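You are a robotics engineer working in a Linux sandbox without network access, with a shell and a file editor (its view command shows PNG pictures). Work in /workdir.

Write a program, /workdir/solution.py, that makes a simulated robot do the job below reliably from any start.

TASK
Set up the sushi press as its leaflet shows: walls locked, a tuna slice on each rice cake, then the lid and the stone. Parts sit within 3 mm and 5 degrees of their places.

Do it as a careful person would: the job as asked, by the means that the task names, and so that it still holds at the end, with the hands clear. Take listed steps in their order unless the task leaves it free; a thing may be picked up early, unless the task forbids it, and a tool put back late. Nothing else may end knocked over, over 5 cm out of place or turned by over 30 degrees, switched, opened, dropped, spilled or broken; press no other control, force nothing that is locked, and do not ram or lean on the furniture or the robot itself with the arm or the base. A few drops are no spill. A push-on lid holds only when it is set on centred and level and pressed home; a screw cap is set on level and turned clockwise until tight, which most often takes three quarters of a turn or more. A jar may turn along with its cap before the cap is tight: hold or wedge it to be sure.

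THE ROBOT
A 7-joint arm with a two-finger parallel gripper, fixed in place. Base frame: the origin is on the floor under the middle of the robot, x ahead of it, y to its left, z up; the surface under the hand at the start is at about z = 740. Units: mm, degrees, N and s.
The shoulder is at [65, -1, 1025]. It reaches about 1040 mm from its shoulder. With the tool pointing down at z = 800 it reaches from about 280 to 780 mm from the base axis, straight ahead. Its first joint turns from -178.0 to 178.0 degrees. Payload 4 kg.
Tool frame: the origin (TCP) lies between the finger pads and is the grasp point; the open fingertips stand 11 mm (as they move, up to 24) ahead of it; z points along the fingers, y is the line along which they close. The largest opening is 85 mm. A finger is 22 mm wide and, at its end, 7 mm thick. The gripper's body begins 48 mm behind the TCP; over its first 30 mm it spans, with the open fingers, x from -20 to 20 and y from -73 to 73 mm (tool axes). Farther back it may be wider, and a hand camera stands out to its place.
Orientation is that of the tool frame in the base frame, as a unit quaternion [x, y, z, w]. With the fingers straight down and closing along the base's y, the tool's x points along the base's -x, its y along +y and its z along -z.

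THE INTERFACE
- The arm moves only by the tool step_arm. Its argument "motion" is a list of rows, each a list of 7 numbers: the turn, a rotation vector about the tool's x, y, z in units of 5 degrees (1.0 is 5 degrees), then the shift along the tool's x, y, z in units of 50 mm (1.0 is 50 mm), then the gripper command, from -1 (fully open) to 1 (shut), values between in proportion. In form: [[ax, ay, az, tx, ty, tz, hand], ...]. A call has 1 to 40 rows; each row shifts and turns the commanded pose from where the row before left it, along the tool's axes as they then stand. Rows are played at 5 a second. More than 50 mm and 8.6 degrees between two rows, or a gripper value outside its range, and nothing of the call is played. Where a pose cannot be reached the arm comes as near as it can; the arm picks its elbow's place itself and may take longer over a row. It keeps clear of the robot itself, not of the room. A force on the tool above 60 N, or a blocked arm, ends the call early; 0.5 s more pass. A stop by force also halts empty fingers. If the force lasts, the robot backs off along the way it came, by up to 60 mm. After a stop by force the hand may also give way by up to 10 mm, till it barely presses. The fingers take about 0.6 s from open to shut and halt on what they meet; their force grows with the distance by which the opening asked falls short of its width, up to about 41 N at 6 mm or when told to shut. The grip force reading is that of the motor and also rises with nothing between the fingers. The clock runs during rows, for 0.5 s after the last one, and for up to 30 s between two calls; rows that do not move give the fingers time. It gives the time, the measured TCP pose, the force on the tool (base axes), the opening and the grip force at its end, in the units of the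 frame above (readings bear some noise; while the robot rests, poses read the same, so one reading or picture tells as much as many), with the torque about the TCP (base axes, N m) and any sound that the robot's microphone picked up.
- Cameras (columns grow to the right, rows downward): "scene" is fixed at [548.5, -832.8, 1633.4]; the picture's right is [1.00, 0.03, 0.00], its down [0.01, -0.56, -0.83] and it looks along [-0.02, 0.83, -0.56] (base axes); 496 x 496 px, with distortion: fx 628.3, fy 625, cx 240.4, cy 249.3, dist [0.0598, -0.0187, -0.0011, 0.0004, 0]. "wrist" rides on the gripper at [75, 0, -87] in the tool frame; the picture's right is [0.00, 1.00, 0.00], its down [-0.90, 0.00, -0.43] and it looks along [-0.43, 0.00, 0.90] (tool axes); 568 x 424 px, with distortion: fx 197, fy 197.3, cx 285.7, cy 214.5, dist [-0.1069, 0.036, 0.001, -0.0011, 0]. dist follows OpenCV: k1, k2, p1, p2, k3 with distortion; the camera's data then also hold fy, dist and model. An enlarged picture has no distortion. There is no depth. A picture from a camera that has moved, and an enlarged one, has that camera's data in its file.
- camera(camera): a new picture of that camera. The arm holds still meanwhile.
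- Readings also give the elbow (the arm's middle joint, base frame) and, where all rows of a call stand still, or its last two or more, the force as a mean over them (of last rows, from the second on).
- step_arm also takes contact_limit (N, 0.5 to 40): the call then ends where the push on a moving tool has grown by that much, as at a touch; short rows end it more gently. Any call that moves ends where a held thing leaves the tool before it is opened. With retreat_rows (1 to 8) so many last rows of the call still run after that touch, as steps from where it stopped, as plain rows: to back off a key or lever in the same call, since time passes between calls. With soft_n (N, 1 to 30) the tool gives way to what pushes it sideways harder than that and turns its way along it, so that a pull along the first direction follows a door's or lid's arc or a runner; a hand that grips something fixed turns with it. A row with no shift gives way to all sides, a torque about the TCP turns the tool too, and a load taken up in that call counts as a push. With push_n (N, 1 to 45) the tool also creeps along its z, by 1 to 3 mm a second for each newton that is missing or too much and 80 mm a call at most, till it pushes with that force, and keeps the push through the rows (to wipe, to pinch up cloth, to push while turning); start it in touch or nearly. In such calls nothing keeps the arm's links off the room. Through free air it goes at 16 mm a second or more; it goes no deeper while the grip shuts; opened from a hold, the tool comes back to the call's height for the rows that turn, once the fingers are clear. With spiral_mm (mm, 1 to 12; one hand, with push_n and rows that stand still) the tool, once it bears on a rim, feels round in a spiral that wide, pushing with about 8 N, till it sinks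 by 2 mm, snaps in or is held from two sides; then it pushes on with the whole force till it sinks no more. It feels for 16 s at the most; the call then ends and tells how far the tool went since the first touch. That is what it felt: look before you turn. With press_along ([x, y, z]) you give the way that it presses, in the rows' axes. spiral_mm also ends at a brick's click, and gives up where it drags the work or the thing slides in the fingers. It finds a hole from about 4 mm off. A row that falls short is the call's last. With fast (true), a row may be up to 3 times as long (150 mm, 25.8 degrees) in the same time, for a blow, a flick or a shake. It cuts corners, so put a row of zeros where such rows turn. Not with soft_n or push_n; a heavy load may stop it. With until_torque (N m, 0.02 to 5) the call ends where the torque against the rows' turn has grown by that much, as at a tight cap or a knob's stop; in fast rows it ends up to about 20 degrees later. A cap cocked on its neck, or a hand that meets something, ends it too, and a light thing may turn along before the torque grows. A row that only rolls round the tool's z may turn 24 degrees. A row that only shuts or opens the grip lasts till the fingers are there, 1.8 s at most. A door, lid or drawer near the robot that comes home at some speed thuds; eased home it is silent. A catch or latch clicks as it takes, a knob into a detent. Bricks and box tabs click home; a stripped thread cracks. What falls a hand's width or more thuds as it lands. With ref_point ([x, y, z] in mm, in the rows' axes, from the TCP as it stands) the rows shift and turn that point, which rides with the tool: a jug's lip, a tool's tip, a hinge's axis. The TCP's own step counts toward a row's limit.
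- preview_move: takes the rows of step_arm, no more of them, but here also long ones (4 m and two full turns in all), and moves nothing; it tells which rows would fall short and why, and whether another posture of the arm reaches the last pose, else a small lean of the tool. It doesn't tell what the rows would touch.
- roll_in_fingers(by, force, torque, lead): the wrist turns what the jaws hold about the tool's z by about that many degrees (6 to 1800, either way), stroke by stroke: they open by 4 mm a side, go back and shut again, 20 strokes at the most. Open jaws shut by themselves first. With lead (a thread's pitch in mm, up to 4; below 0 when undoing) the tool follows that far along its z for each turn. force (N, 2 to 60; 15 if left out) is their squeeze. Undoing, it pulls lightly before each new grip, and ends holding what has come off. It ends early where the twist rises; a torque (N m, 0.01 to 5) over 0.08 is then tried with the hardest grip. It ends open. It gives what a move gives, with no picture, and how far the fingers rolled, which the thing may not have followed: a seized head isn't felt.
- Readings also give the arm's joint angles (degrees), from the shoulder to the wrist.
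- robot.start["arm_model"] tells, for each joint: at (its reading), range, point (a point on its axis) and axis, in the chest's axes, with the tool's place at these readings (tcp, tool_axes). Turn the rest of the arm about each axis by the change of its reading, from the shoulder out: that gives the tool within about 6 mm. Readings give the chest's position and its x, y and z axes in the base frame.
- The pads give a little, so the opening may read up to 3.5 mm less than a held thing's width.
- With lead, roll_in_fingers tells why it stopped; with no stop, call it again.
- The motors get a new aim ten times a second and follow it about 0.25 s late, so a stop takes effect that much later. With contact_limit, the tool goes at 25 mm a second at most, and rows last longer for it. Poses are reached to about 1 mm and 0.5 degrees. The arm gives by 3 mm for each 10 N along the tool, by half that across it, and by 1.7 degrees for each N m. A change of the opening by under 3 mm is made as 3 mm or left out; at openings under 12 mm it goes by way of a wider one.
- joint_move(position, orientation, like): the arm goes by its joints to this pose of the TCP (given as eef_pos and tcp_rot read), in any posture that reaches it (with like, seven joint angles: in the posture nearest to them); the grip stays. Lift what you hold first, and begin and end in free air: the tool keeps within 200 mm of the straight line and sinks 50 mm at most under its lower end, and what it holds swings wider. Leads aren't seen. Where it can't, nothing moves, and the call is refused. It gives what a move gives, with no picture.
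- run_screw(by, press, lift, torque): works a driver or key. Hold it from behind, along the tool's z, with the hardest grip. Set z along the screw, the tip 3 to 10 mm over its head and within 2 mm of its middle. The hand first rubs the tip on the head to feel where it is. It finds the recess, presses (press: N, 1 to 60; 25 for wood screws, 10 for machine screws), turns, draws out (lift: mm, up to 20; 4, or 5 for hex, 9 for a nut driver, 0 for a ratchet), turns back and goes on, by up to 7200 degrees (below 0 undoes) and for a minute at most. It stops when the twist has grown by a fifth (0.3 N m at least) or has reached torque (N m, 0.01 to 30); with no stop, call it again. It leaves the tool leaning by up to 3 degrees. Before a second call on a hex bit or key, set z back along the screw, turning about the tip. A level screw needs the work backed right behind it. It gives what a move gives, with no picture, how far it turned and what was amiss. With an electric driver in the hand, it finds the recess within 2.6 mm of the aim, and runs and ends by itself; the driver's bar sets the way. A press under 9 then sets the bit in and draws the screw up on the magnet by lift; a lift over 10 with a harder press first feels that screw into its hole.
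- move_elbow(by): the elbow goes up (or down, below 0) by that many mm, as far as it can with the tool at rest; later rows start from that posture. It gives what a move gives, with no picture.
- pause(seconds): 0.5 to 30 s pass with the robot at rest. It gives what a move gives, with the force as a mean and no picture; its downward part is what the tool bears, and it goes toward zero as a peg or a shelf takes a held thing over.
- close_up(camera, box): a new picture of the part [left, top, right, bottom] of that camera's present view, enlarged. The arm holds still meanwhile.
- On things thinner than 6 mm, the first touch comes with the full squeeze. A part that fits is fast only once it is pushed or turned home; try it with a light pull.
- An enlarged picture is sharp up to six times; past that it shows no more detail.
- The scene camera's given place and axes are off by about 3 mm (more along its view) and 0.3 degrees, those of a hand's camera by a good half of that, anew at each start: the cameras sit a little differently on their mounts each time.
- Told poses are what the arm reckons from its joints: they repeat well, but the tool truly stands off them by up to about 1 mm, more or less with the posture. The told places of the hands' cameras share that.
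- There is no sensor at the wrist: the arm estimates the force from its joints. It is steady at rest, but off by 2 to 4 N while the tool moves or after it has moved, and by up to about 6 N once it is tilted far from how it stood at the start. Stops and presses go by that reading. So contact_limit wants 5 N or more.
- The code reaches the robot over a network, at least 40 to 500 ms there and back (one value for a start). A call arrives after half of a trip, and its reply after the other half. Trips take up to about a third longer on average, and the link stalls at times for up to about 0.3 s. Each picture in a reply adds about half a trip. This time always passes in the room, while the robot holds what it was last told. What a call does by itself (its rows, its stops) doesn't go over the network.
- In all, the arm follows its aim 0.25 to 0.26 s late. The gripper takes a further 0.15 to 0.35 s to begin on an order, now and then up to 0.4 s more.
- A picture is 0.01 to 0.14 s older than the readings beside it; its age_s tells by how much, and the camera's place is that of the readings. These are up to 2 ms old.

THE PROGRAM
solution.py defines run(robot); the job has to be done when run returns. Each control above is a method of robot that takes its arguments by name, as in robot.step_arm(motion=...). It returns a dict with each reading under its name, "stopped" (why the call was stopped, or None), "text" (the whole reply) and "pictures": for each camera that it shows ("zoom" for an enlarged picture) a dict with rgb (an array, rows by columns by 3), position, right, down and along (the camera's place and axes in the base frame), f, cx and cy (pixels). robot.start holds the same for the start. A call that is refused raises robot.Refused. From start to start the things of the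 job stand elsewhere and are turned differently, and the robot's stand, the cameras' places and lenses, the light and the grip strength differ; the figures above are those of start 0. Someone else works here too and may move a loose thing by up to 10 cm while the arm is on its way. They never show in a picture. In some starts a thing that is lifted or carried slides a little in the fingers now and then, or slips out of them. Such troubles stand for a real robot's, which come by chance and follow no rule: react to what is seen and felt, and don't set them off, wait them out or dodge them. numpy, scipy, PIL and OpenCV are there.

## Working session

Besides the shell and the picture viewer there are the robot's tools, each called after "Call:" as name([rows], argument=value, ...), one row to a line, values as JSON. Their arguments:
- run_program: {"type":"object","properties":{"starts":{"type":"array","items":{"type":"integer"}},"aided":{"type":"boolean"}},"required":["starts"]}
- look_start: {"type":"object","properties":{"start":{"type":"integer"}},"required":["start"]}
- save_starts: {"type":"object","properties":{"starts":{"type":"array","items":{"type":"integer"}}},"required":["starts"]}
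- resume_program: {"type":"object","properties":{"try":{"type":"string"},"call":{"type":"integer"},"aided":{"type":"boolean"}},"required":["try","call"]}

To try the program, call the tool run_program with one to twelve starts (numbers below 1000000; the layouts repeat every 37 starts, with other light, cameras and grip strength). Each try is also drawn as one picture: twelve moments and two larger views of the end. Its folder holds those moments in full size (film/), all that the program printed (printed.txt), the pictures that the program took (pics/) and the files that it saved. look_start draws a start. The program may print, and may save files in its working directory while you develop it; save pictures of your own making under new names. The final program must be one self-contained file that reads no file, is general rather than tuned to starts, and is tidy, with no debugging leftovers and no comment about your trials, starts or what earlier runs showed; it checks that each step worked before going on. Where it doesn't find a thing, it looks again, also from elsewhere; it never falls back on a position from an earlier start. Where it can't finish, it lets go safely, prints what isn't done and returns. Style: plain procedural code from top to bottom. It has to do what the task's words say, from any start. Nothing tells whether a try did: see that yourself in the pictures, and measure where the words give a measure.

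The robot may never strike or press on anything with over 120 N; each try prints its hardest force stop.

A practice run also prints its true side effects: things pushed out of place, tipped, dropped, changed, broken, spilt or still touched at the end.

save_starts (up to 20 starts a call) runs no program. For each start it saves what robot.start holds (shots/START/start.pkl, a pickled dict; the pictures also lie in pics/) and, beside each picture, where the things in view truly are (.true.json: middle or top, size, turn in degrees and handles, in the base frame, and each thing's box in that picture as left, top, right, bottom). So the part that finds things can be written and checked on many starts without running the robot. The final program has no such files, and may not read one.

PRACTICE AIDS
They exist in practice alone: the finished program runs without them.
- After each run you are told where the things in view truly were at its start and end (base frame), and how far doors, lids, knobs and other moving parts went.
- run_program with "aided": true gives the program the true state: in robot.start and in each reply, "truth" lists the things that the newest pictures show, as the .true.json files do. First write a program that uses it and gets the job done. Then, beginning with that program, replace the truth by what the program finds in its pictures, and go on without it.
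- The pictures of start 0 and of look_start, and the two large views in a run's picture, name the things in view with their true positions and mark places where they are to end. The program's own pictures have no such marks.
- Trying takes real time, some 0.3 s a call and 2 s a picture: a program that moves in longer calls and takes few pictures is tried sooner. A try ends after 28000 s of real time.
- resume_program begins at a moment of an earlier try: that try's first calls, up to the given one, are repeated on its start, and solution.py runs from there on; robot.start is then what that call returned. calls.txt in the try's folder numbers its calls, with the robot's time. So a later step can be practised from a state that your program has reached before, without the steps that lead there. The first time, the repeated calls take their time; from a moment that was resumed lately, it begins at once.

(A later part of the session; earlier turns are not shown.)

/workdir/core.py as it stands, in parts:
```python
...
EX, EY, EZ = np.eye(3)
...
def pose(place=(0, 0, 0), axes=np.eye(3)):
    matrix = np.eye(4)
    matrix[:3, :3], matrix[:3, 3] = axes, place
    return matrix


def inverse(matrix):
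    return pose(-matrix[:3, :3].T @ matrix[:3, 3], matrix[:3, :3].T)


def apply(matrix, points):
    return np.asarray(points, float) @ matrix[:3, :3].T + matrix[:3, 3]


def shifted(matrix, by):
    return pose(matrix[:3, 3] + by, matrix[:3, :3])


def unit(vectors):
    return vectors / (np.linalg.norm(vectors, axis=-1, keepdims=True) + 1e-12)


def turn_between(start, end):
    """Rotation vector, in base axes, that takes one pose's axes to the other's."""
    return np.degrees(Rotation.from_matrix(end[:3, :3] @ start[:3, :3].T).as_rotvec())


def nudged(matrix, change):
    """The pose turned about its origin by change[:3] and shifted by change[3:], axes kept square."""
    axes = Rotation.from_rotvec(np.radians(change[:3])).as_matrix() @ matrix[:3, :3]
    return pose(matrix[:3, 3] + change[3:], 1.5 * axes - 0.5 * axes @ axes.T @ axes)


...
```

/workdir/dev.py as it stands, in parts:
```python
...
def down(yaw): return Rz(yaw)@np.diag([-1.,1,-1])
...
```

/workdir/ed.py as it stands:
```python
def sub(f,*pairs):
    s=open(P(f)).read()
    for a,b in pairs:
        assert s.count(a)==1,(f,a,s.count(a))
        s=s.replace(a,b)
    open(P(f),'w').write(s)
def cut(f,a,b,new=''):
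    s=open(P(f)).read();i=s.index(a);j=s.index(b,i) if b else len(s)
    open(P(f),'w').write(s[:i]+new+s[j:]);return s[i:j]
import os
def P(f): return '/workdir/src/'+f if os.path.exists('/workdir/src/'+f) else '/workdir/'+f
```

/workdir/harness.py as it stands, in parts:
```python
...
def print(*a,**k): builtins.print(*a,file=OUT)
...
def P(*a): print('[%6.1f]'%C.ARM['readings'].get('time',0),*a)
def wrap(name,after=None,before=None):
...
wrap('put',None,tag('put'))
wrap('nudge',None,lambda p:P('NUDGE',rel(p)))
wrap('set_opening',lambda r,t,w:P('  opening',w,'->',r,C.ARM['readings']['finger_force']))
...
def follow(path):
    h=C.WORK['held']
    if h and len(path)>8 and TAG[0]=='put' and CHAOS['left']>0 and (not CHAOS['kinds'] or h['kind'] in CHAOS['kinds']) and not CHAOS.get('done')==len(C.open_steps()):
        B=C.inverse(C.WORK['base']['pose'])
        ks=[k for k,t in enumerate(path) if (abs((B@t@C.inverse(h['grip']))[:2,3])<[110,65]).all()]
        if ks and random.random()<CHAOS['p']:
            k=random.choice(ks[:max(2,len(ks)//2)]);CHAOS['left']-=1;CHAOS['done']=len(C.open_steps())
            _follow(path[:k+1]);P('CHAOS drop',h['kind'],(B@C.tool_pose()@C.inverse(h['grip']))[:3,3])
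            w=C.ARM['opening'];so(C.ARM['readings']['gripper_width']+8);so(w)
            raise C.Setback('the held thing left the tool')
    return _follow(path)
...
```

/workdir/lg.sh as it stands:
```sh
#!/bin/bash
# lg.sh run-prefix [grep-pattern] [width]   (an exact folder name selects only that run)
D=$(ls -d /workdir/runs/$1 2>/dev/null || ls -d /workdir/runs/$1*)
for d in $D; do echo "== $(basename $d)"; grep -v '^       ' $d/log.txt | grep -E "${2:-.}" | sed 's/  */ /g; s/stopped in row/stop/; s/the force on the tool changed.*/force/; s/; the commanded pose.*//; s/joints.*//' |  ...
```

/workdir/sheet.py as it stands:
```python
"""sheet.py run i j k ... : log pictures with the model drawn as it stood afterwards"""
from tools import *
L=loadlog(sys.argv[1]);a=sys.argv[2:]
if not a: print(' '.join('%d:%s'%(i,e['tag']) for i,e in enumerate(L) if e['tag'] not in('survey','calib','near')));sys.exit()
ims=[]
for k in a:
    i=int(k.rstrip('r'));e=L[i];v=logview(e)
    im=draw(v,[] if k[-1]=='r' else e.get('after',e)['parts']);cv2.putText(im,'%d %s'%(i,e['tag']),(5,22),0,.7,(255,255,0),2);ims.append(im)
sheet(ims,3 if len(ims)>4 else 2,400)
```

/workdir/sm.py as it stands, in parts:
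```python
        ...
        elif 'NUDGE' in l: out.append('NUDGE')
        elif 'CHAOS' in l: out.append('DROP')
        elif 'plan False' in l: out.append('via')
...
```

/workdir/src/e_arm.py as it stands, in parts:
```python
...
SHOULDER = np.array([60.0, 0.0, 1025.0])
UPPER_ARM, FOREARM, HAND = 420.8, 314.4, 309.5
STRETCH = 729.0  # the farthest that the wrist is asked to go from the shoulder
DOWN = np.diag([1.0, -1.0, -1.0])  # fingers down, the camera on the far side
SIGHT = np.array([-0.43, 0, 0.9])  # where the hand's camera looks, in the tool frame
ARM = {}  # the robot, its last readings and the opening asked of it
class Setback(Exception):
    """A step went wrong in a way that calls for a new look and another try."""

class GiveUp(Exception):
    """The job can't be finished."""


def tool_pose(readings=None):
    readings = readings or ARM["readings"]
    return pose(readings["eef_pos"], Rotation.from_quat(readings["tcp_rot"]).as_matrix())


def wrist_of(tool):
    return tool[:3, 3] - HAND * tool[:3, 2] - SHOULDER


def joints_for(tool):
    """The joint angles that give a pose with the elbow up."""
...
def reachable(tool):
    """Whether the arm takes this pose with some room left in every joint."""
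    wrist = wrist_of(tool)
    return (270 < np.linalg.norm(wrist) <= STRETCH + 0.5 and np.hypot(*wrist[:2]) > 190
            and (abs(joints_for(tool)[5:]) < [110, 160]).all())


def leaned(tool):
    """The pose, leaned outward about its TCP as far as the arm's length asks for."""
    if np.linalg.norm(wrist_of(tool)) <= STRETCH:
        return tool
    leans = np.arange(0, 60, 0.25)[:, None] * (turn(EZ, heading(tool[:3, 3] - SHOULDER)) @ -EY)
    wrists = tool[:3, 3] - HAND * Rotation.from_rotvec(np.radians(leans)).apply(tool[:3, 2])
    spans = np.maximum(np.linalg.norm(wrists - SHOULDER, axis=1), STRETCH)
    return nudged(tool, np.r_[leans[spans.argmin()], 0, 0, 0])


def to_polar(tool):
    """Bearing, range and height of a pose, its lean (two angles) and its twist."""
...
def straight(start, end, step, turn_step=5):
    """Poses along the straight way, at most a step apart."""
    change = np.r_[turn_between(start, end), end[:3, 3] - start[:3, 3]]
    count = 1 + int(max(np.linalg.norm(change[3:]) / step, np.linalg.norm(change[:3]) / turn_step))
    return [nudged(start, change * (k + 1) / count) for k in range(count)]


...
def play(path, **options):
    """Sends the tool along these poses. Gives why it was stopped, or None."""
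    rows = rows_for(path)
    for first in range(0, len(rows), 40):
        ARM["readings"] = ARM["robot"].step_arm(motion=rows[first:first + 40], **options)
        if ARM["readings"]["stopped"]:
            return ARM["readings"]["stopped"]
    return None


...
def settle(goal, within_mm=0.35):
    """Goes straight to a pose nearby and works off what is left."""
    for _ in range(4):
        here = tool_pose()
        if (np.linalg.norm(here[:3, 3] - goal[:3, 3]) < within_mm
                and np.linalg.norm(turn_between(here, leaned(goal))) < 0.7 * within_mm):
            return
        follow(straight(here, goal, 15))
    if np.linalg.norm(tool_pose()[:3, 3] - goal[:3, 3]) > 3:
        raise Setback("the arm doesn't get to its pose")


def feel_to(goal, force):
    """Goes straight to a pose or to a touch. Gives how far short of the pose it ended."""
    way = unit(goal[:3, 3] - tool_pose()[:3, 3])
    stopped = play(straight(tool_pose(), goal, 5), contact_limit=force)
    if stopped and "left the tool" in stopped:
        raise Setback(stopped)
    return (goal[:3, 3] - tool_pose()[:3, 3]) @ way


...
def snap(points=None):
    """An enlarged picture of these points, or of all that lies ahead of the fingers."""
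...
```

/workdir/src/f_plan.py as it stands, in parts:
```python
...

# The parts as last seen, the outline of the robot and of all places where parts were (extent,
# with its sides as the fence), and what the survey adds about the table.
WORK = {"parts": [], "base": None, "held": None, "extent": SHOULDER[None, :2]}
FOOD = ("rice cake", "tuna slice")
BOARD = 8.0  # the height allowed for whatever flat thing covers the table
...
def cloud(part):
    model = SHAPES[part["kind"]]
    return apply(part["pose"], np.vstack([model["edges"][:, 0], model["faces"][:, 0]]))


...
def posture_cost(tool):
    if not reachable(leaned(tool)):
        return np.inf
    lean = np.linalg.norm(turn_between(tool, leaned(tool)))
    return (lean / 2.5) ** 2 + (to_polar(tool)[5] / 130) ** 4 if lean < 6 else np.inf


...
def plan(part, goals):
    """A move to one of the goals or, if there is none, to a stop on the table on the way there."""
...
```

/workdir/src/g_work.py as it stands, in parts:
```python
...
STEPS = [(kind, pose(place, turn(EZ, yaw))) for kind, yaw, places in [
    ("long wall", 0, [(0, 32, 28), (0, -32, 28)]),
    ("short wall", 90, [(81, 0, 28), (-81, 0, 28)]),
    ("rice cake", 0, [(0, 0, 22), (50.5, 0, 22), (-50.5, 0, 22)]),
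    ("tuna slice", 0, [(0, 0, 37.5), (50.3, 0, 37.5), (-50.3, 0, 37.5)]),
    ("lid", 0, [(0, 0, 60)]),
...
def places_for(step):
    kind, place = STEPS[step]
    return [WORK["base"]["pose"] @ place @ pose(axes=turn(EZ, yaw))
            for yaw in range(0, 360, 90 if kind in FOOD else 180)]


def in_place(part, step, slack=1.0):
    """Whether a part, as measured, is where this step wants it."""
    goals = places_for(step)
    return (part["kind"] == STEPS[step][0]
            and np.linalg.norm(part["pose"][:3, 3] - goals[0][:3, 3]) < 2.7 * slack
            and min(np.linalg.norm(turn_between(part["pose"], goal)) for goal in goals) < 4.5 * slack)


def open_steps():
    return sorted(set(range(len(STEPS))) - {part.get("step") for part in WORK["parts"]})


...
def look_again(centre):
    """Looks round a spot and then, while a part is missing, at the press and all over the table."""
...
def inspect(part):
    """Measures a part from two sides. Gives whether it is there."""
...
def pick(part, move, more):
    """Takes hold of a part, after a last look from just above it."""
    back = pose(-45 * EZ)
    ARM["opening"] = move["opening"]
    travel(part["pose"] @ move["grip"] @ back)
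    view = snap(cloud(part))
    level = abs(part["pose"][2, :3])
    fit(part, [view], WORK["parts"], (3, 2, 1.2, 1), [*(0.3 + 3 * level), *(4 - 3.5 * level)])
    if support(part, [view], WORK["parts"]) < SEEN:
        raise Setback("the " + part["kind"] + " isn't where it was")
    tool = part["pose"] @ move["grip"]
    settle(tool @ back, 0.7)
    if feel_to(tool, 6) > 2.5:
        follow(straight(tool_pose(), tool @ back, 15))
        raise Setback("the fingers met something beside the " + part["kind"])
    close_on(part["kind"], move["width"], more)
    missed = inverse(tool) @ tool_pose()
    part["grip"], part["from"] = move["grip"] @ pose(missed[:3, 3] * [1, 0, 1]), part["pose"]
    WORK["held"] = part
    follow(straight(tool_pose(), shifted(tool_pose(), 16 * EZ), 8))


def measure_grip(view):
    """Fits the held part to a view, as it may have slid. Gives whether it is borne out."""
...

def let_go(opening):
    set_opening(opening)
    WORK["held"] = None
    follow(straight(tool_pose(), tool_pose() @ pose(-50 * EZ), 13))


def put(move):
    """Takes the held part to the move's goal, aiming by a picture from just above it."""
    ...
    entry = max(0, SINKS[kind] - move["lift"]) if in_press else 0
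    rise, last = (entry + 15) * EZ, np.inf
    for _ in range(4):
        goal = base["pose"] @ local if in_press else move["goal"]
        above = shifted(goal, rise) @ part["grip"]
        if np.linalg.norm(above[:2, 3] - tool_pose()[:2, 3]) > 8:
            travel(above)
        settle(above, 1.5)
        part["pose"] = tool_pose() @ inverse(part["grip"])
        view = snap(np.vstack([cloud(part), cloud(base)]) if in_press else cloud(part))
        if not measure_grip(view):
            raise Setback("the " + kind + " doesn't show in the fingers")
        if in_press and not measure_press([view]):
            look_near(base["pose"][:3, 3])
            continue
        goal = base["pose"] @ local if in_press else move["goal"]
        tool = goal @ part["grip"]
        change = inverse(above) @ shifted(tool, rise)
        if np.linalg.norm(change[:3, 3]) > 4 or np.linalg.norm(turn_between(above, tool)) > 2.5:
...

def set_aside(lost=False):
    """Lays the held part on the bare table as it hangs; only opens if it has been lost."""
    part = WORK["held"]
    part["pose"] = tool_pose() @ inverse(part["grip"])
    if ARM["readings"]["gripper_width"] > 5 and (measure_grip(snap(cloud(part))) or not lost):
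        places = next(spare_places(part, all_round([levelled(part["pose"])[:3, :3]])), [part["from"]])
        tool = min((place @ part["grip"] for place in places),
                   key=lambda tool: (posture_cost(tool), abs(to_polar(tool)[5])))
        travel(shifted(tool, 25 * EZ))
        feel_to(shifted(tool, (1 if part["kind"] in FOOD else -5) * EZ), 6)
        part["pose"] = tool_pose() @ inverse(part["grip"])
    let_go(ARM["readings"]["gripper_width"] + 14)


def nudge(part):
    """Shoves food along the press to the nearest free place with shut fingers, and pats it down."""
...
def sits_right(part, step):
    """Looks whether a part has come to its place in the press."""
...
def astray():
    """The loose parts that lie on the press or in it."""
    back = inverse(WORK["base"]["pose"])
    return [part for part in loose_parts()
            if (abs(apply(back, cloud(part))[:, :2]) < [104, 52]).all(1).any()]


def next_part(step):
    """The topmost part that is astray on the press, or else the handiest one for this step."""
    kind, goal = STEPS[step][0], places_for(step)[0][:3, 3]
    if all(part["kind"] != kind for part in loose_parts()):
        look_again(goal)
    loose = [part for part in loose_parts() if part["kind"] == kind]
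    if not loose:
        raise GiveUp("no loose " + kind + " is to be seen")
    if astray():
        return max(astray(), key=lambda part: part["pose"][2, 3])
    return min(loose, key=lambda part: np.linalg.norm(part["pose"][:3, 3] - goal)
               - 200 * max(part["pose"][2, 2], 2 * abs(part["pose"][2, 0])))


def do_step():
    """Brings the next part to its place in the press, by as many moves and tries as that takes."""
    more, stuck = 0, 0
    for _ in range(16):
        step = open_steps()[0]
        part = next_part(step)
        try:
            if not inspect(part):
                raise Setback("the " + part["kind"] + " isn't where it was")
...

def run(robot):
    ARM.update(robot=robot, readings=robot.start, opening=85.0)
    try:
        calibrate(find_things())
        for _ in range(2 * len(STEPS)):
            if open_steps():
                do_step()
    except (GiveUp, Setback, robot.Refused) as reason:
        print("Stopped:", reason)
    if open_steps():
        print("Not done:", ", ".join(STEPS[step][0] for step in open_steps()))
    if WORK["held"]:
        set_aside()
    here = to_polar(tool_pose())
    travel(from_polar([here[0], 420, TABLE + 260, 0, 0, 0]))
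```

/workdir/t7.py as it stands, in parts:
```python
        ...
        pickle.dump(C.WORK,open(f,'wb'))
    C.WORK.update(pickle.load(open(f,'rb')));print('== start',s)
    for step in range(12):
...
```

```bash
cd /workdir && export OMP_NUM_THREADS=1 && python3 - <<'E'
from ed import *
sub('e_arm.py',
('''class GiveUp(Exception):''','''class Slip(Setback):
    """The hand has stopped feeling what it held."""


class GiveUp(Exception):'''),
('''    return (270 < np.linalg.norm(wrist) <= STRETCH + 0.5 and np.hypot(*wrist[:2]) > 190
            and (abs(joints_for(tool)[5:]) < [110, 160]).all())
''','''    return (270 < np.linalg.norm(wrist) <= STRETCH + 0.5 and np.hypot(*wrist[:2]) > 190
            and (abs(joints_for(tool)[5:]) < [BEND + 0.5, 160]).all())


def overreach(place, ways):
    """How far the arm is overstretched or its wrist overbent, with the fingers along these ways."""
    wrists = place - HAND * ways - SHOULDER
    spans = np.linalg.norm(wrists, axis=1)
    pitch = np.arccos(wrists[:, 2] / spans) + np.arccos(np.clip(
        (FOREARM ** 2 + spans ** 2 - UPPER_ARM ** 2) / (2 * FOREARM * spans), -1, 1))
    forearms = np.c_[np.sin(pitch)[:, None] * unit(wrists[:, :2]), np.cos(pitch)]
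    bends = np.degrees(np.arccos(np.clip((forearms * ways).sum(1), -1, 1)))
    return np.maximum(spans - STRETCH, 0) + np.maximum(bends - BEND, 0)
'''),
('''as far as the arm's length asks for."""
    if np.linalg.norm(wrist_of(tool)) <= STRETCH:
''','''as far as the arm's reach asks for."""
    if not overreach(tool[:3, 3], tool[None, :3, 2])[0]:
'''),
('''    wrists = tool[:3, 3] - HAND * Rotation.from_rotvec(np.radians(leans)).apply(tool[:3, 2])
    spans = np.maximum(np.linalg.norm(wrists - SHOULDER, axis=1), STRETCH)
    return nudged(tool, np.r_[leans[spans.argmin()], 0, 0, 0])
''','''    ways = Rotation.from_rotvec(np.radians(leans)).apply(tool[:3, 2])
    return nudged(tool, np.r_[leans[overreach(tool[:3, 3], ways).argmin()], 0, 0, 0])
'''),
('''DOWN = np.diag''','''BEND = 111.0  # the most that the wrist is asked to bend
BACK = pose(-45 * EZ)  # from a grip to the pose from which it is approached
DOWN = np.diag'''),
('''        if ARM["readings"]["stopped"]:
            return ARM["readings"]["stopped"]
''','''        stopped = ARM["readings"]["stopped"]
        if stopped and "left the tool" in stopped:
            raise Slip(stopped)
        if stopped:
            return stopped
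'''),
('''    stopped = play(straight(tool_pose(), goal, 5), contact_limit=force)
    if stopped and "left the tool" in stopped:
        raise Setback(stopped)
''','''    play(straight(tool_pose(), goal, 5), contact_limit=force)
'''),
('''    if np.linalg.norm(tool_pose()[:3, 3] - goal[:3, 3]) > 3:
''','''    if (np.linalg.norm(tool_pose()[:3, 3] - goal[:3, 3]) > 3
            or np.linalg.norm(turn_between(tool_pose(), leaned(goal))) > 2):
'''))
sub('f_plan.py',
('''(extent,
# with its sides as the fence), and what the survey adds about the table.
WORK = {"parts": [], "base": None, "held": None, "extent": SHOULDER[None, :2]}''',
'''(extent,
# with its sides as the fence), the tool's poses where the present step went wrong, and what
# the survey adds about the table.
WORK = {"parts": [], "base": None, "held": None, "extent": SHOULDER[None, :2], "mishaps": []}'''),
('''    if not reachable(leaned(tool)):
        return np.inf
    lean = np.linalg.norm(turn_between(tool, leaned(tool)))
    return (lean / 2.5) ** 2 + (to_polar(tool)[5] / 130) ** 4 if lean < 6 else np.inf
''','''    """What it costs the arm to take this pose and the one from which it is approached."""
    taken = [leaned(tool), leaned(tool @ BACK)]
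    lean, farther = (np.linalg.norm(turn_between(tool, other)) for other in taken)
    if max(lean, farther - 2) > 6 or not all(reachable(other) for other in taken):
        return np.inf
    mishaps = sum(np.hypot(*(other - tool)[:2, 3]) < 60 and np.linalg.norm(turn_between(other, tool)) < 18
                  for other in WORK["mishaps"])
    return (max(lean, farther - 2) / 2.5) ** 2 + (to_polar(tool)[5] / 130) ** 4 + 4 * mishaps
'''))
sub('g_work.py',
('''    back = pose(-45 * EZ)
''',''),
('''move["grip"] @ back)''','''move["grip"] @ BACK)'''),
('settle(tool @ back, 0.7)','settle(tool @ BACK, 0.7)'),
('tool @ back, 15','tool @ BACK, 15'),
('''    WORK["held"] = part
    follow(straight(tool_pose(), shifted(tool_pose(), 16 * EZ), 8))
''','''    WORK["held"] = part
'''),
('''def let_go(opening):''','''def still_held():
    """Looks whether the held part is in the fingers."""
    part = WORK["held"]
    part["pose"] = tool_pose() @ inverse(part["grip"])
    return ARM["readings"]["gripper_width"] > 5 and measure_grip(snap(cloud(part)))


def let_go(opening):'''),
('''def set_aside(lost=False):''','''def carry(move):
    """Lifts the held part and puts it down. A light grip may feel empty: then the camera decides."""
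    for tries_left in (3, 2, 1, 0):
        try:
            follow(straight(tool_pose(), shifted(tool_pose(), 16 * EZ), 8))
            return put(move)
        except Slip:
            if not (tries_left and still_held()):
                raise


def set_aside(lost=False):'''),
('''    part["pose"] = tool_pose() @ inverse(part["grip"])
    if ARM["readings"]["gripper_width"] > 5 and (measure_grip(snap(cloud(part))) or not lost):
''','''    if still_held() or (ARM["readings"]["gripper_width"] > 5 and not lost):
'''),
('''    return min(loose, key=lambda part: np.linalg.norm(part["pose"][:3, 3] - goal)
''','''    return min(loose, key=lambda part: np.linalg.norm(part["pose"][:3, 3] - goal)
               - 15 * part["pose"][2, 3] * (kind in FOOD)
'''))
cut('g_work.py','def do_step():','def run(robot)','''def bring(part, step, more):
    """Moves a part to its place in the press or a stage nearer to it. Gives whether it is there."""
    kind = part["kind"]
    if not inspect(part):
        raise Setback("the " + kind + " isn't where it was")
    for other in open_steps():
        if in_place(part, other):
            part["step"] = other
            return True
    move = plan(part, places_for(step) if kind == STEPS[step][0] and len(astray()) < 2 else [])
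    if not move:
        if kind in FOOD and any(part is other for other in astray()):
            nudge(part)
        raise Setback("there is no way to take the " + kind)
    pick(part, move, more)
    carry(move)
    if move["in_press"]:
        if not sits_right(part, step):
            raise Setback("the " + kind + " doesn't sit right")
        part["step"] = step
    return move["in_press"]


def do_step():
    """Brings the next part to its place in the press, by as many moves and tries as that takes."""
    part, trouble, more, WORK["mishaps"] = None, None, 0, []
    for _ in range(20):
        try:
            if WORK["held"]:
                set_aside(lost=isinstance(trouble, Slip))
                more = min(more + 0.4, 1.2)
            if trouble and part:
                part["doubted"] = True
                look_again(part["pose"][:3, 3])
            step, part, trouble = open_steps()[0], None, None
            part = next_part(step)
            if bring(part, step, more):
                return
        except Setback as reason:
            print("Trying again:", reason)
            trouble = reason
            if not isinstance(reason, Slip):
                WORK["mishaps"].append(tool_pose())
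    raise GiveUp("the " + STEPS[open_steps()[0]][0] + " can't be brought to its place")


''')
sub('harness.py',("raise C.Setback('the held thing left the tool')","raise C.Slip('the held thing left the tool')"),
("wrap('nudge',","wrap('still_held',lambda r,t:P('STILL',r))\nwrap('nudge',"))
sub('sm.py',("        elif 'CHAOS' in l","        elif 'STILL True' in l: out.append('held')\n        elif 'CHAOS' in l"))
sub('t7.py',("C.WORK.update(pickle.load(open(f,'rb')))","C.WORK.update(pickle.load(open(f,'rb')),mishaps=[])"))
E
./build.sh; time python3 t7.py 7 22 23 34 | cut -c1-170
```

```text
== start 7
   3 short wall up [0. 1. 0.] cpu 1.9 cost 32.8 w 48 o 60 r 60 lift 0 [ 40 336 769 -27  26  47] > [-25 589 791  22 -48  25]
   3 short wall up [-1.  0.  0.] cpu 1.1 cost 13.9 w 12 o 30 r 24 lift 0 [-22 597 803 -42 -17 112] > [-24 594 791  -5 -45  -6]
   3 short wall up [0. 0. 1.] cpu 0.0 cost 2.4 w 12 o 30 r 24 lift 0 [-24 607 790   0   0  -6] > [-28 369 806   0   0 -42]
== start 22
   1 long wall up [-0.  1. -0.] cpu 1.2 cost 36.3 w 48 o 56 r 60 lift 0 [ 64 730 766  37  -4 -95] > [ 44 410 878 -50 -15 -74]
   1 long wall up [-1.  0.  0.] cpu 0.3 cost 13.9 w 12 o 30 r 24 lift 0 [ 42 442 827 -14  43  18] > [ 40 428 791 -29 -35 -40]
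   1 long wall up [0. 0. 1.] cpu 0.0 cost 2.6 w 12 o 30 r 24 lift 0 [ 41 416 790   0   0 -41] > [ 39 620 806   0   0  84]
== start 23
   1 long wall up [-0.  1.  0.] cpu 1.2 cost 43.4 w 48 o 60 r 60 lift 0 [ 52 751 766  37  -5 -97] > [ 15 509 838 -37 -37 -45]
   1 long wall up [-1.  0.  0.] cpu 0.1 cost 14.5 w 12 o 30 r 24 lift 0 [ 16 542 813 -26  27  44] > [ 13 552 790 -12 -51 -13]
   1 long wall up [0. 0. 1.] cpu 0.0 cost 2.4 w 12 o 30 r 24 lift 0 [ 14 524 790   0   0 -14] > [ 24 618 806   0   0 -24]
   5 rice cake up [-0.  0.  1.] cpu 1.6 cost 4.5 w 47 o 65 r 59 lift 34 [  8 672 773   0   0  39] > [ 24 677 827   0   0 -24]
   6 rice cake up [-0.  0.  1.] cpu 1.7 cost 4.5 w 47 o 65 r 59 lift 34 [  3 618 773   0   0  44] > [ 28 586 827   0   0 -28]
== start 34
   1 long wall up [0. 1. 0.] cpu 2.2 cost 34.1 w 48 o 66 r 60 lift 0 [ 64 708 765  37  -4 -96] > [  4 505 816 -29 -43 -34]
   1 long wall up [-1.  0.  0.] cpu 0.2 cost 13.6 w 12 o 30 r 24 lift 0 [  5 538 849 -37  26  55] > [ 32 661 791  21 -40  28]
   1 long wall up [0. 0. 1.] cpu 0.0 cost 2.5 w 12 o 30 r 24 lift 0 [ 32 667 790   0   0  28] > [ 26 534 806   0   0 -75]
real	0m24.268s
user	0m23.970s
sys	0m0.201s
```

Call:
run_program(starts=[23,59,10,12,13,14], aided=true)

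```text
start 23: the program ran to its end; ended at 508 s after 358 calls; force stops 0; side effects: none; picture: runs/028_start23/film.png
truly, at the start (base frame, mm): press base middle [624.0, 277.0, 752.0], turned 180.0 degrees; long press wall middle [528.0, 582.0, 746.0], turned -46.0 degrees; short press wall middle [360.0, 521.0, 772.0], turned -42.0 degrees; long press wall middle [435.0, 514.0, 772.0], turned -42.0 degrees; short press wall middle [450.0, 441.0, 772.0], turned -42.0 degrees; rice cake middle [674.0, 35.0, 754.0], turned -43.0 degrees; tuna slice middle [733.0, -20.0, 749.0], turned -43.0 degrees; rice cake middle [723.0, 88.0, 754.0], turned -43.0 degrees; tuna slice middle [782.0, 33.0, 749.0], turned -43.0 degrees; rice cake middle [772.0, 140.0, 754.0], turned -43.0 degrees; tuna slice middle [831.0, 86.0, 749.0], turned -43.0 degrees; press lid middle [257.0, 471.0, 765.0], turned 77.0 degrees; press stone middle [409.0, 332.0, 770.0], turned -64.0 degrees; draining board middle [398.0, 473.0, 747.0], turned -42.0 degrees; grinder nut middle [190.0, 699.0, 893.0], turned -45.0 degrees
truly, at the end (base frame, mm): press base middle [624.0, 277.0, 752.0], turned 180.0 degrees; long press wall middle [528.0, 582.0, 746.0], turned -46.0 degrees; short press wall middle [354.0, 515.0, 772.0], turned -42.0 degrees; long press wall middle [425.0, 505.0, 761.0], turned -42.0 degrees; short press wall middle [444.0, 435.0, 772.0], turned -42.0 degrees; rice cake middle [674.0, 35.0, 754.0], turned -43.0 degrees; tuna slice middle [733.0, -20.0, 749.0], turned -43.0 degrees; rice cake middle [723.0, 88.0, 754.0], turned -43.0 degrees; tuna slice middle [782.0, 33.0, 749.0], turned -43.0 degrees; rice cake middle [772.0, 140.0,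 754.0], turned -43.0 degrees; tuna slice middle [831.0, 86.0, 749.0], turned -43.0 degrees; press lid middle [256.0, 470.0, 765.0], turned 77.0 degrees; press stone middle [409.0, 332.0, 770.0], turned -64.0 degrees; draining board middle [398.0, 473.0, 747.0], turned -42.0 degrees; grinder head middle [190.0, 699.0, 865.0], turned -45.0 degrees; grinder barrel middle [190.0, 699.0, 806.0], turned -45.0 degrees
[92] Trying again: stopped in row 4: the held thing left the tool; the commanded pose is now th
[160] Trying again: the fingers met something beside the long wall
[177] Trying again: there is no way to take the long wall
[202] Trying again: there is no way to take the long wall
[227] Trying again: there is no way to take the long wall
[252] Trying again: there is no way to take the long wall
[275] Trying again: there is no way to take the long wall
[316] Trying again: the fingers met something beside the long wall
[351] Trying again: stopped in row 6: the held thing left the tool; the commanded pose is now th
[369] Trying again: there is no way to take the long wall
[393] Trying again: there is no way to take the long wall
[418] Trying again: there is no way to take the long wall
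[443] Trying again: there is no way to take the long wall
[468] Trying again: there is no way to take the long wall
[496] Trying again: there is no way to take the long wall
[496] Stopped: harness limit
[496] Not done: long wall, long wall, short wall, short wall, rice cake, rice cake, rice cake, t

start 59: the program ran to its end; ended at 632 s after 453 calls; force stops 0; side effects: none; picture: runs/028_start59/film.png
truly, at the start (base frame, mm): press base middle [517.0, 373.0, 752.0], turned -58.0 degrees; long press wall middle [351.0, 675.0, 746.0], turned 149.0 degrees; short press wall middle [202.0, 556.0, 772.0], turned 135.0 degrees; long press wall middle [330.0, 549.0, 772.0], turned -45.0 degrees; short press wall middle [341.0, 475.0, 772.0], turned -45.0 degrees; rice cake middle [583.0, 132.0, 754.0], turned -41.0 degrees; tuna slice middle [644.0, 79.0, 749.0], turned -41.0 degrees; rice cake middle [630.0, 186.0, 754.0], turned -41.0 degrees; tuna slice middle [691.0, 134.0, 749.0], turned -41.0 degrees; rice cake middle [678.0, 241.0, 754.0], turned -41.0 degrees; tuna slice middle [738.0, 188.0, 749.0], turned -41.0 degrees; press lid middle [138.0, 480.0, 765.0], turned 56.0 degrees; press stone middle [239.0, 377.0, 770.0], turned -74.0 degrees; draining board middle [292.0, 510.0, 747.0], turned -45.0 degrees
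truly, at the end (base frame, mm): press base middle [517.0, 373.0, 752.0], turned -57.0 degrees; long press wall middle [544.0, 390.0, 780.0], turned 123.0 degrees; short press wall middle [561.0, 305.0, 780.0], turned 33.0 degrees; long press wall middle [490.0, 356.0, 780.0], turned -57.0 degrees; short press wall middle [473.0, 442.0, 780.0], turned -148.0 degrees; rice cake middle [490.0, 416.0, 774.0], turned -57.0 degrees; tuna slice middle [490.0, 417.0, 789.0], turned -57.0 degrees; press lid middle [518.0, 373.0, 812.0], turned -58.0 degrees; press stone middle [517.0, 373.0, 833.0], turned -58.0 degrees; draining board middle [292.0, 510.0, 747.0], turned -45.0 degrees; sushi plate middle [661.0, 160.0, 744.0], turned -41.0 degrees

start 10: the program ran to its end; ended at 478 s after 440 calls; force stops 0; side effects: none; picture: runs/028_start10/film.png
truly, at the start (base frame, mm): press base middle [577.0, 331.0, 752.0], turned 157.0 degrees; long press wall middle [446.0, 583.0, 772.0], turned -51.0 degrees; short press wall middle [338.0, 572.0, 772.0], turned -51.0 degrees; long press wall middle [411.0, 554.0, 772.0], turned -51.0 degrees; short press wall middle [414.0, 480.0, 772.0], turned -51.0 degrees; rice cake middle [666.0, 143.0, 754.0], turned -52.0 degrees; tuna slice middle [716.0, 80.0, 749.0], turned -52.0 degrees; rice cake middle [723.0, 188.0, 754.0], turned -52.0 degrees; tuna slice middle [772.0, 125.0, 749.0], turned -52.0 degrees; rice cake middle [779.0, 232.0, 754.0], turned -52.0 degrees; tuna slice middle [829.0, 169.0, 749.0], turned -52.0 degrees; press lid middle [257.0, 515.0, 765.0], turned -155.0 degrees; press stone middle [368.0, 410.0, 770.0], turned 39.0 degrees; draining board middle [368.0, 520.0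, 747.0], turned -51.0 degrees
truly, at the end (base frame, mm): press base middle [578.0, 332.0, 752.0], turned 156.0 degrees; long press wall middle [591.0, 362.0, 780.0], turned 156.0 degrees; short press wall middle [653.0, 300.0, 780.0], turned -114.0 degrees; long press wall middle [566.0, 303.0, 780.0], turned 156.0 degrees; short press wall middle [504.0, 365.0, 780.0], turned -114.0 degrees; press lid middle [579.0, 332.0, 812.0], turned 157.0 degrees; press stone middle [580.0, 332.0, 833.0], turned -24.0 degrees; draining board middle [368.0, 520.0, 747.0], turned -51.0 degrees; sushi plate middle [748.0, 156.0, 744.0], turned -52.0 degrees
[245] Trying again: the rice cake doesn't show in the fingers

start 12: the program ran to its end; ended at 422 s after 399 calls; force stops 0; side effects: none; picture: runs/028_start12/film.png
truly, at the start (base frame, mm): press base middle [438.0, 283.0, 752.0], turned -149.0 degrees; long press wall middle [352.0, 542.0, 772.0], turned -49.0 degrees; short press wall middle [171.0, 372.0, 764.0], turned -47.0 degrees; long press wall middle [318.0, 512.0, 772.0], turned -49.0 degrees; short press wall middle [323.0, 437.0, 772.0], turned -49.0 degrees; rice cake middle [532.0, 131.0, 754.0], turned -59.0 degrees; tuna slice middle [573.0, 62.0, 749.0], turned -59.0 degrees; rice cake middle [594.0, 168.0, 754.0], turned -59.0 degrees; tuna slice middle [635.0, 99.0, 749.0], turned -59.0 degrees; rice cake middle [656.0, 205.0, 754.0], turned -59.0 degrees; tuna slice middle [697.0, 136.0, 749.0], turned -59.0 degrees; press lid middle [142.0, 540.0, 763.0], turned 138.0 degrees; press stone middle [312.0, 332.0, 767.0], turned 40.0 degrees; draining board middle [276.0, 476.0, 747.0], turned -49.0 degrees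; sushi plate middle [614.0, 133.0, 744.0], turned -59.0 degrees
truly, at the end (base frame, mm): press base middle [438.0, 283.0, 752.0], turned -149.0 degrees; long press wall middle [455.0, 255.0, 780.0], turned -149.0 degrees; short press wall middle [369.0, 241.0, 780.0], turned -59.0 degrees; long press wall middle [421.0, 310.0, 780.0], turned -149.0 degrees; short press wall middle [508.0, 325.0, 780.0], turned -59.0 degrees; press lid middle [439.0, 282.0, 812.0], turned 31.0 degrees; press stone middle [438.0, 283.0, 833.0], turned 31.0 degrees; sushi plate middle [614.0, 133.0, 744.0], turned -59.0 degrees; draining board middle [276.0, 477.0, 747.0], turned -49.0 degrees

start 13: the program ran to its end; ended at 603 s after 400 calls; force stops 0; side effects: none; picture: runs/028_start13/film.png
truly, at the start (base frame, mm): press base middle [520.0, 383.0, 752.0], turned 161.0 degrees; long press wall middle [361.0, 650.0, 772.0], turned -40.0 degrees; short press wall middle [257.0, 620.0, 772.0], turned -40.0 degrees; long press wall middle [332.0, 616.0, 772.0], turned -40.0 degrees; short press wall middle [349.0, 542.0, 772.0], turned -40.0 degrees; rice cake middle [597.0, 162.0, 754.0], turned -49.0 degrees; tuna slice middle [649.0, 102.0, 749.0], turned -49.0 degrees; rice cake middle [651.0, 209.0, 754.0], turned -49.0 degrees; tuna slice middle [704.0, 149.0, 749.0], turned -49.0 degrees; rice cake middle [706.0, 256.0, 754.0], turned -49.0 degrees; tuna slice middle [758.0, 196.0, 749.0], turned -49.0 degrees; press lid middle [198.0, 607.0, 765.0], turned 142.0 degrees; press stone middle [257.0, 438.0, 770.0], turned 86.0 degrees; draining board middle [297.0, 574.0, 747.0], turned -40.0 degrees
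truly, at the end (base frame, mm): press base middle [520.0, 384.0, 752.0], turned 161.0 degrees; long press wall middle [530.0, 414.0, 780.0], turned 161.0 degrees; short press wall middle [597.0, 357.0, 780.0], turned -109.0 degrees; long press wall middle [509.0, 354.0, 780.0], turned 161.0 degrees; short press wall middle [443.0, 410.0, 780.0], turned -109.0 degrees; tuna slice middle [568.0, 366.0, 789.0], turned -19.0 degrees; press lid middle [520.0, 383.0, 812.0], turned 161.0 degrees; press stone middle [520.0, 383.0, 833.0], turned -19.0 degrees; sushi plate middle [677.0, 179.0, 744.0], turned -49.0 degrees; draining board middle [297.0, 574.0, 747.0], turned -40.0 degrees

start 14: the program ran to its end; ended at 674 s after 524 calls; force stops 0; side effects: none; picture: runs/028_start14/film.png
truly, at the start (base frame, mm): press base middle [581.0, 332.0, 752.0], turned -139.0 degrees; long press wall middle [453.0, 539.0, 772.0], turned -44.0 degrees; short press wall middle [347.0, 515.0, 772.0], turned -44.0 degrees; long press wall middle [422.0, 507.0, 772.0], turned -44.0 degrees; short press wall middle [434.0, 433.0, 772.0], turned -44.0 degrees; rice cake middle [670.0, 78.0, 754.0], turned -53.0 degrees; tuna slice middle [718.0, 15.0, 749.0], turned -53.0 degrees; rice cake middle [727.0, 122.0, 754.0], turned -53.0 degrees; tuna slice middle [776.0, 59.0, 749.0], turned -53.0 degrees; rice cake middle [784.0, 166.0, 754.0], turned -53.0 degrees; tuna slice middle [833.0, 103.0, 749.0], turned -53.0 degrees; press lid middle [265.0, 467.0, 765.0], turned 145.0 degrees; press stone middle [397.0, 357.0, 770.0], turned 46.0 degrees; grinder nut middle [154.0, 663.0, 893.0], turned -45.0 degrees; grinder head middle [154.0, 663.0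, 865.0], turned -45.0 degrees; grinder barrel middle [154.0, 663.0, 806.0], turned -45.0 degrees
truly, at the end (base frame, mm): press base middle [582.0, 332.0, 752.0], turned -138.0 degrees; long press wall middle [561.0, 355.0, 780.0], turned -138.0 degrees; short press wall middle [521.0, 278.0, 780.0], turned 132.0 degrees; long press wall middle [603.0, 308.0, 780.0], turned 42.0 degrees; short press wall middle [643.0, 385.0, 780.0], turned 132.0 degrees; press lid middle [583.0, 331.0, 812.0], turned 41.0 degrees; press stone middle [582.0, 333.0, 833.0], turned 42.0 degrees; draining board middle [383.0, 465.0, 747.0], turned -44.0 degrees; sushi plate middle [751.0, 91.0, 744.0], turned -53.0 degrees
[96] Trying again: stopped in row 4: the held thing left the tool; the commanded pose is now th
[162] Trying again: stopped in row 1: the held thing left the tool; the commanded pose is now th
```

```bash
cd /workdir && python3 sm.py 028
```

```text
028_start10 0:0.6/0 1:0.4/0 2:1.2/0 3:0.9/0 4:0.7/0 <rice cake doesn't show in fingers> 5:1.0/0 6:1.0/0 KICK17.0 7:0.9/0 8:0.7/0 9:1.1/0 10:1.1/0 11:1.2/0  real 371 s cpu 37 s, pictures 90
028_start12 0:0.5/0 1:0.3/0 2:0.5/0 3:0.2/0 4:1.1/0 5:0.7/0 6:1.7/0 7:1.2/0 8:0.3/0 9:1.6/1 10:0.2/0 11:0.8/0  real 343 s cpu 35 s, pictures 80
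028_start13 0:0.5/0 1:0.9/0 2:0.5/0 3:0.4/0 4:0.5/0 5:0.4/0 6:0.5/0 7:0.5/0 8:1.8/0 9:1.8/0 10:0.5/0 11:0.7/0  real 422 s cpu 33 s, pictures 80
028_start14 <row 4: held thing left tool> <row 1: held thing left tool> via via via 1:0.6/0 2:0.5/0 3:0.9/0 4:0.3/0 5:0.5/0 6:0.7/0 7:1.3/0 8:0.6/1 9:1.1/0 10:1.1/1 11:0.8/0  real 561 s cpu 116 s, pictures 105
028_start23 <row 4: held thing left tool> via <fingers met something beside long wall> <there is no way to take long wall> <there is no way to take long wall> <there is no way to take long wall> <there is no way to take long wall> <there is no way to take long wall> via <fingers met something beside long wall> via <row 6: held thing left tool> <there is no way to take long wall> <there is no way to take long wall> <there is no way to take long wall> <there is no way to take long wall> <there is no way to take long wall> <there is no way to take long wall> <Stopped: harness limit> <Not done: long wall, long wall, short wall>  real 522 s cpu 245 s, pictures 110
028_start59 0:0.4/0 via via J 1:0.6/0 2:1.2/0 3:0.6/0 4:0.7/0 5:1.5/0 6:1.0/1 7:1.0/0 8:1.0/0 9:2.6/1 10:1.1/0 11:0.9/0  real 438 s cpu 37 s, pictures 88
```

```bash
cd /workdir && N=400 ./lg.sh 028_start23 "inspect|plan|hover|feel|STOP|in hand" 175 | head -24; N=400 ./lg.sh 028_start14 "inspect|plan|feel|STOP|in hand|SITS" 150 | head -24; python3 sheet.py 028_start23 | cut -c1-200
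```

```text
== 028_start23
[ 76.2] inspect long wall True [434.54 514.27 772.48] yaw 138.27 tilt 0.01 s0.97
[ 76.2] plan True cpu 0.6 cost 2.6 width 12 open 30 release 24 lift 0.0 grip [-0. 0. 26.5] from [ 54. 636. 799. 0. 0. 84.] to [ 29. 643. 807. -0. -0. -29.]
[ 87.8] feel short 0.41 side [-1.44 -0.67 -0.44] F [-0.8, -0.9, 0.7] 
[ 87.8] hover [434.56 514.23 772.46] yaw 138.22 tilt 0.01 s0.96 TRUE-fit [ 0.4 -0.2 -0.5] yaw -42 tilt 0 
[ 141.2] inspect long wall True [424.13 502.27 763.48] yaw -41.73 tilt 79.72 s0.82
[ 141.2] plan False cpu 9.5 cost 34.9 width 48 open 53 release 60 lift 0.0 grip [ 0. 17.01 0. ] from [ 54. 623. 780. 1. 10. 84.] to [ 15. 503. 763. 0. -0. -57.]
[ 159.2] feel short 3.88 side [-0.37 -0.87 -3.78] F [-1.4, 1.8, 3.3] 
[ 177.2] inspect long wall True [424.04 501.75 762.46] yaw -41.72 tilt 81.90 s0.82
[ 177.2] plan None cpu 9.2 None
[ 202.3] inspect long wall True [424.07 502.03 763.06] yaw -41.72 tilt 82.05 s0.81
[ 202.3] plan None cpu 9.1 None
[ 227.0] inspect long wall True [424. 502.08 763.34] yaw -41.70 tilt 82.12 s0.81
[ 227.0] plan None cpu 9.4 None
[ 252.5] inspect long wall True [423.97 502. 763.33] yaw -41.73 tilt 82.03 s0.81
[ 252.5] plan None cpu 8.2 None
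[ 275.2] inspect long wall True [423.85 501.86 762.98] yaw -41.72 tilt 82.09 s0.82
[ 275.2] plan None cpu 8.1 None
[ 297.4] inspect long wall True [423.93 502.24 763.14] yaw -41.71 tilt 82.21 s0.81
[ 297.4] plan False cpu 9.4 cost 34.7 width 48 open 53 release 60 lift 0.0 grip [ 0. 17.01 0. ] from [ 54. 623. 780. 1. 8. -96.] to [ 15. 503. 763. -0. 0. -57.]
[ 315.1] feel short 5.01 side [-2.02 -2. -4.66] F [-1.3, -0.9, -0.8] stop 9: force
[ 331.6] inspect long wall True [423.96 502.08 763.29] yaw -41.69 tilt 81.74 s0.81
[ 331.6] plan False cpu 7.1 cost 38.9 width 48 open 53 release 60 lift 0.0 grip [ 0. 17.01 0. ] from [ 54. 623. 780. 1. 8. 84.] to [ 15. 503. 763. 0. -0. -57.]
[ 346.5] feel short 2.06 side [-0.76 -0.09 -2. ] F [-3.1, 0.3, 3.7] 
== 028_start14
[ 83.7] inspect long wall True [420.73 506.4 772.77] yaw 136.44 tilt 0.01 s0.97
[ 83.7] plan True cpu 0.6 cost 2.6 width 12 open 30 release 24 lift 0.0 grip [-0. 0. 26.5] from [ 55. 622. 799. -0. 0. 82.] to [ 35. 613. 807. 0. -0. 
[ 92.4] feel short 0.90 side [-0.66 0.73 -0.89] F [0.2, 2.5, -1.0] 
[ 144.1] inspect long wall True [453.97 541.55 773.7 ] yaw -43.58 tilt 9.55 s0.92
[ 144.1] plan True cpu 0.0 cost 2.8 width 12 open 30 release 24 lift 0.0 grip [-0. 0. 26.5] from [ 54. 674. 800. 1. 9. 83.] to [ 35. 613. 807. 0. -0. 
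[ 152.3] feel short 0.87 side [-0.18 -0.09 -0.85] F [0.5, 2.7, -0.6] 
[ 160.7] in hand True s0.87 TRUE-fit [ 3.2 0.6 -15.9] yaw -139 tilt 0 slid(tool) [-2.21 -0.05 7.65] [-0.02 -8.14 -0.05] w 9.2 f 2.5 
[ 181.4] inspect long wall True [559.04 355.62 780.6 ] yaw 41.49 tilt 0.00 s0.94
[ 186.3] inspect long wall True [431.65 518.05 762.51] yaw -43.51 tilt 89.97 s0.90
[ 186.3] plan False cpu 6.6 cost 24.3 width 48 open 66 release 60 lift 0.0 grip [ 0. -17.01 0. ] from [ 54. 638. 780. -0. -0. 82.] to [ 14. 476. 763. 
[ 201.3] feel short -0.06 side [ 0.13 -0.15 0.06] F [0.0, 2.1, -1.1] 
[ 214.7] in hand True s0.92 TRUE-fit [ 0.4 -1. -1.5] yaw 136 tilt 90 slid(tool) [ 0.02 -0.1 0.05] [-0.01 0.05 -0.11] w 48.0 f 43.9 
[ 220.0] feel short 15.10 side [ -0.42 0.21 -15.1 ] F [-0.5, 1.1, 2.8] stop 4: force
[ 228.2] inspect long wall True [522.35 114.34 746.73] yaw 136.96 tilt 90.00 s0.93
[ 228.2] plan False cpu 1.3 cost 33.5 width 48 open 66 release 60 lift 0.0 grip [ 1.51 -18.49 0. ] from [ 14. 475. 765. 38. 24. -57.] to [ 12. 482. 84
[ 237.1] feel short -0.11 side [ 0.37 -0.42 -0.39] F [-0.2, 2.0, -1.7] 
[ 248.8] in hand True s0.84 TRUE-fit [-0.3 0. -0.8] yaw 140 tilt 90 slid(tool) [0.17 0.02 0.23] [0.03 0.01 0.04] w 48.0 f 43.6 
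[ 254.1] feel short 15.05 side [ -0.32 0.58 -15.04] F [-0.9, 0.1, -1.4] stop 4: force
[ 268.9] inspect long wall True [522.56 113.57 843.24] yaw 157.03 tilt 90.01 s0.97
[ 268.9] plan False cpu 0.1 cost 14.6 width 12 open 30 release 24 lift 0.0 grip [ 8.58 0. 25.64] from [ 15. 501. 835. -10. 36. 16.] to [ 13. 479. 790.
[ 278.4] feel short 0.14 side [ 0.54 -0.75 -0.25] F [-1.2, 2.2, -0.2] 
[ 287.4] in hand True s0.92 TRUE-fit [ 0.8 -2.2 -2.1] yaw -60 tilt 2 slid(tool) [ 0.04 0.06 -0. ] [-0.01 0.5 0.04] w 12.0 f 44.0 
[ 292.8] feel short 15.03 side [ -0.45 0.5 -15.06] F [1.3, 1.3, -0.3] stop 4: force
0: 1: 20:inspect 21:inspect 22:hover 27:inspect 28:inspect 29:hover 34:inspect 35:inspect 40:inspect 41:inspect 46:inspect 47:inspect 52:inspect 53:inspect 58:inspect 59:inspect 64:inspect 65:inspect 
```

```bash
cd /workdir && python3 sheet.py 028_start23 23r 27 28 29 34r 35r
```

```text
(no output)
```

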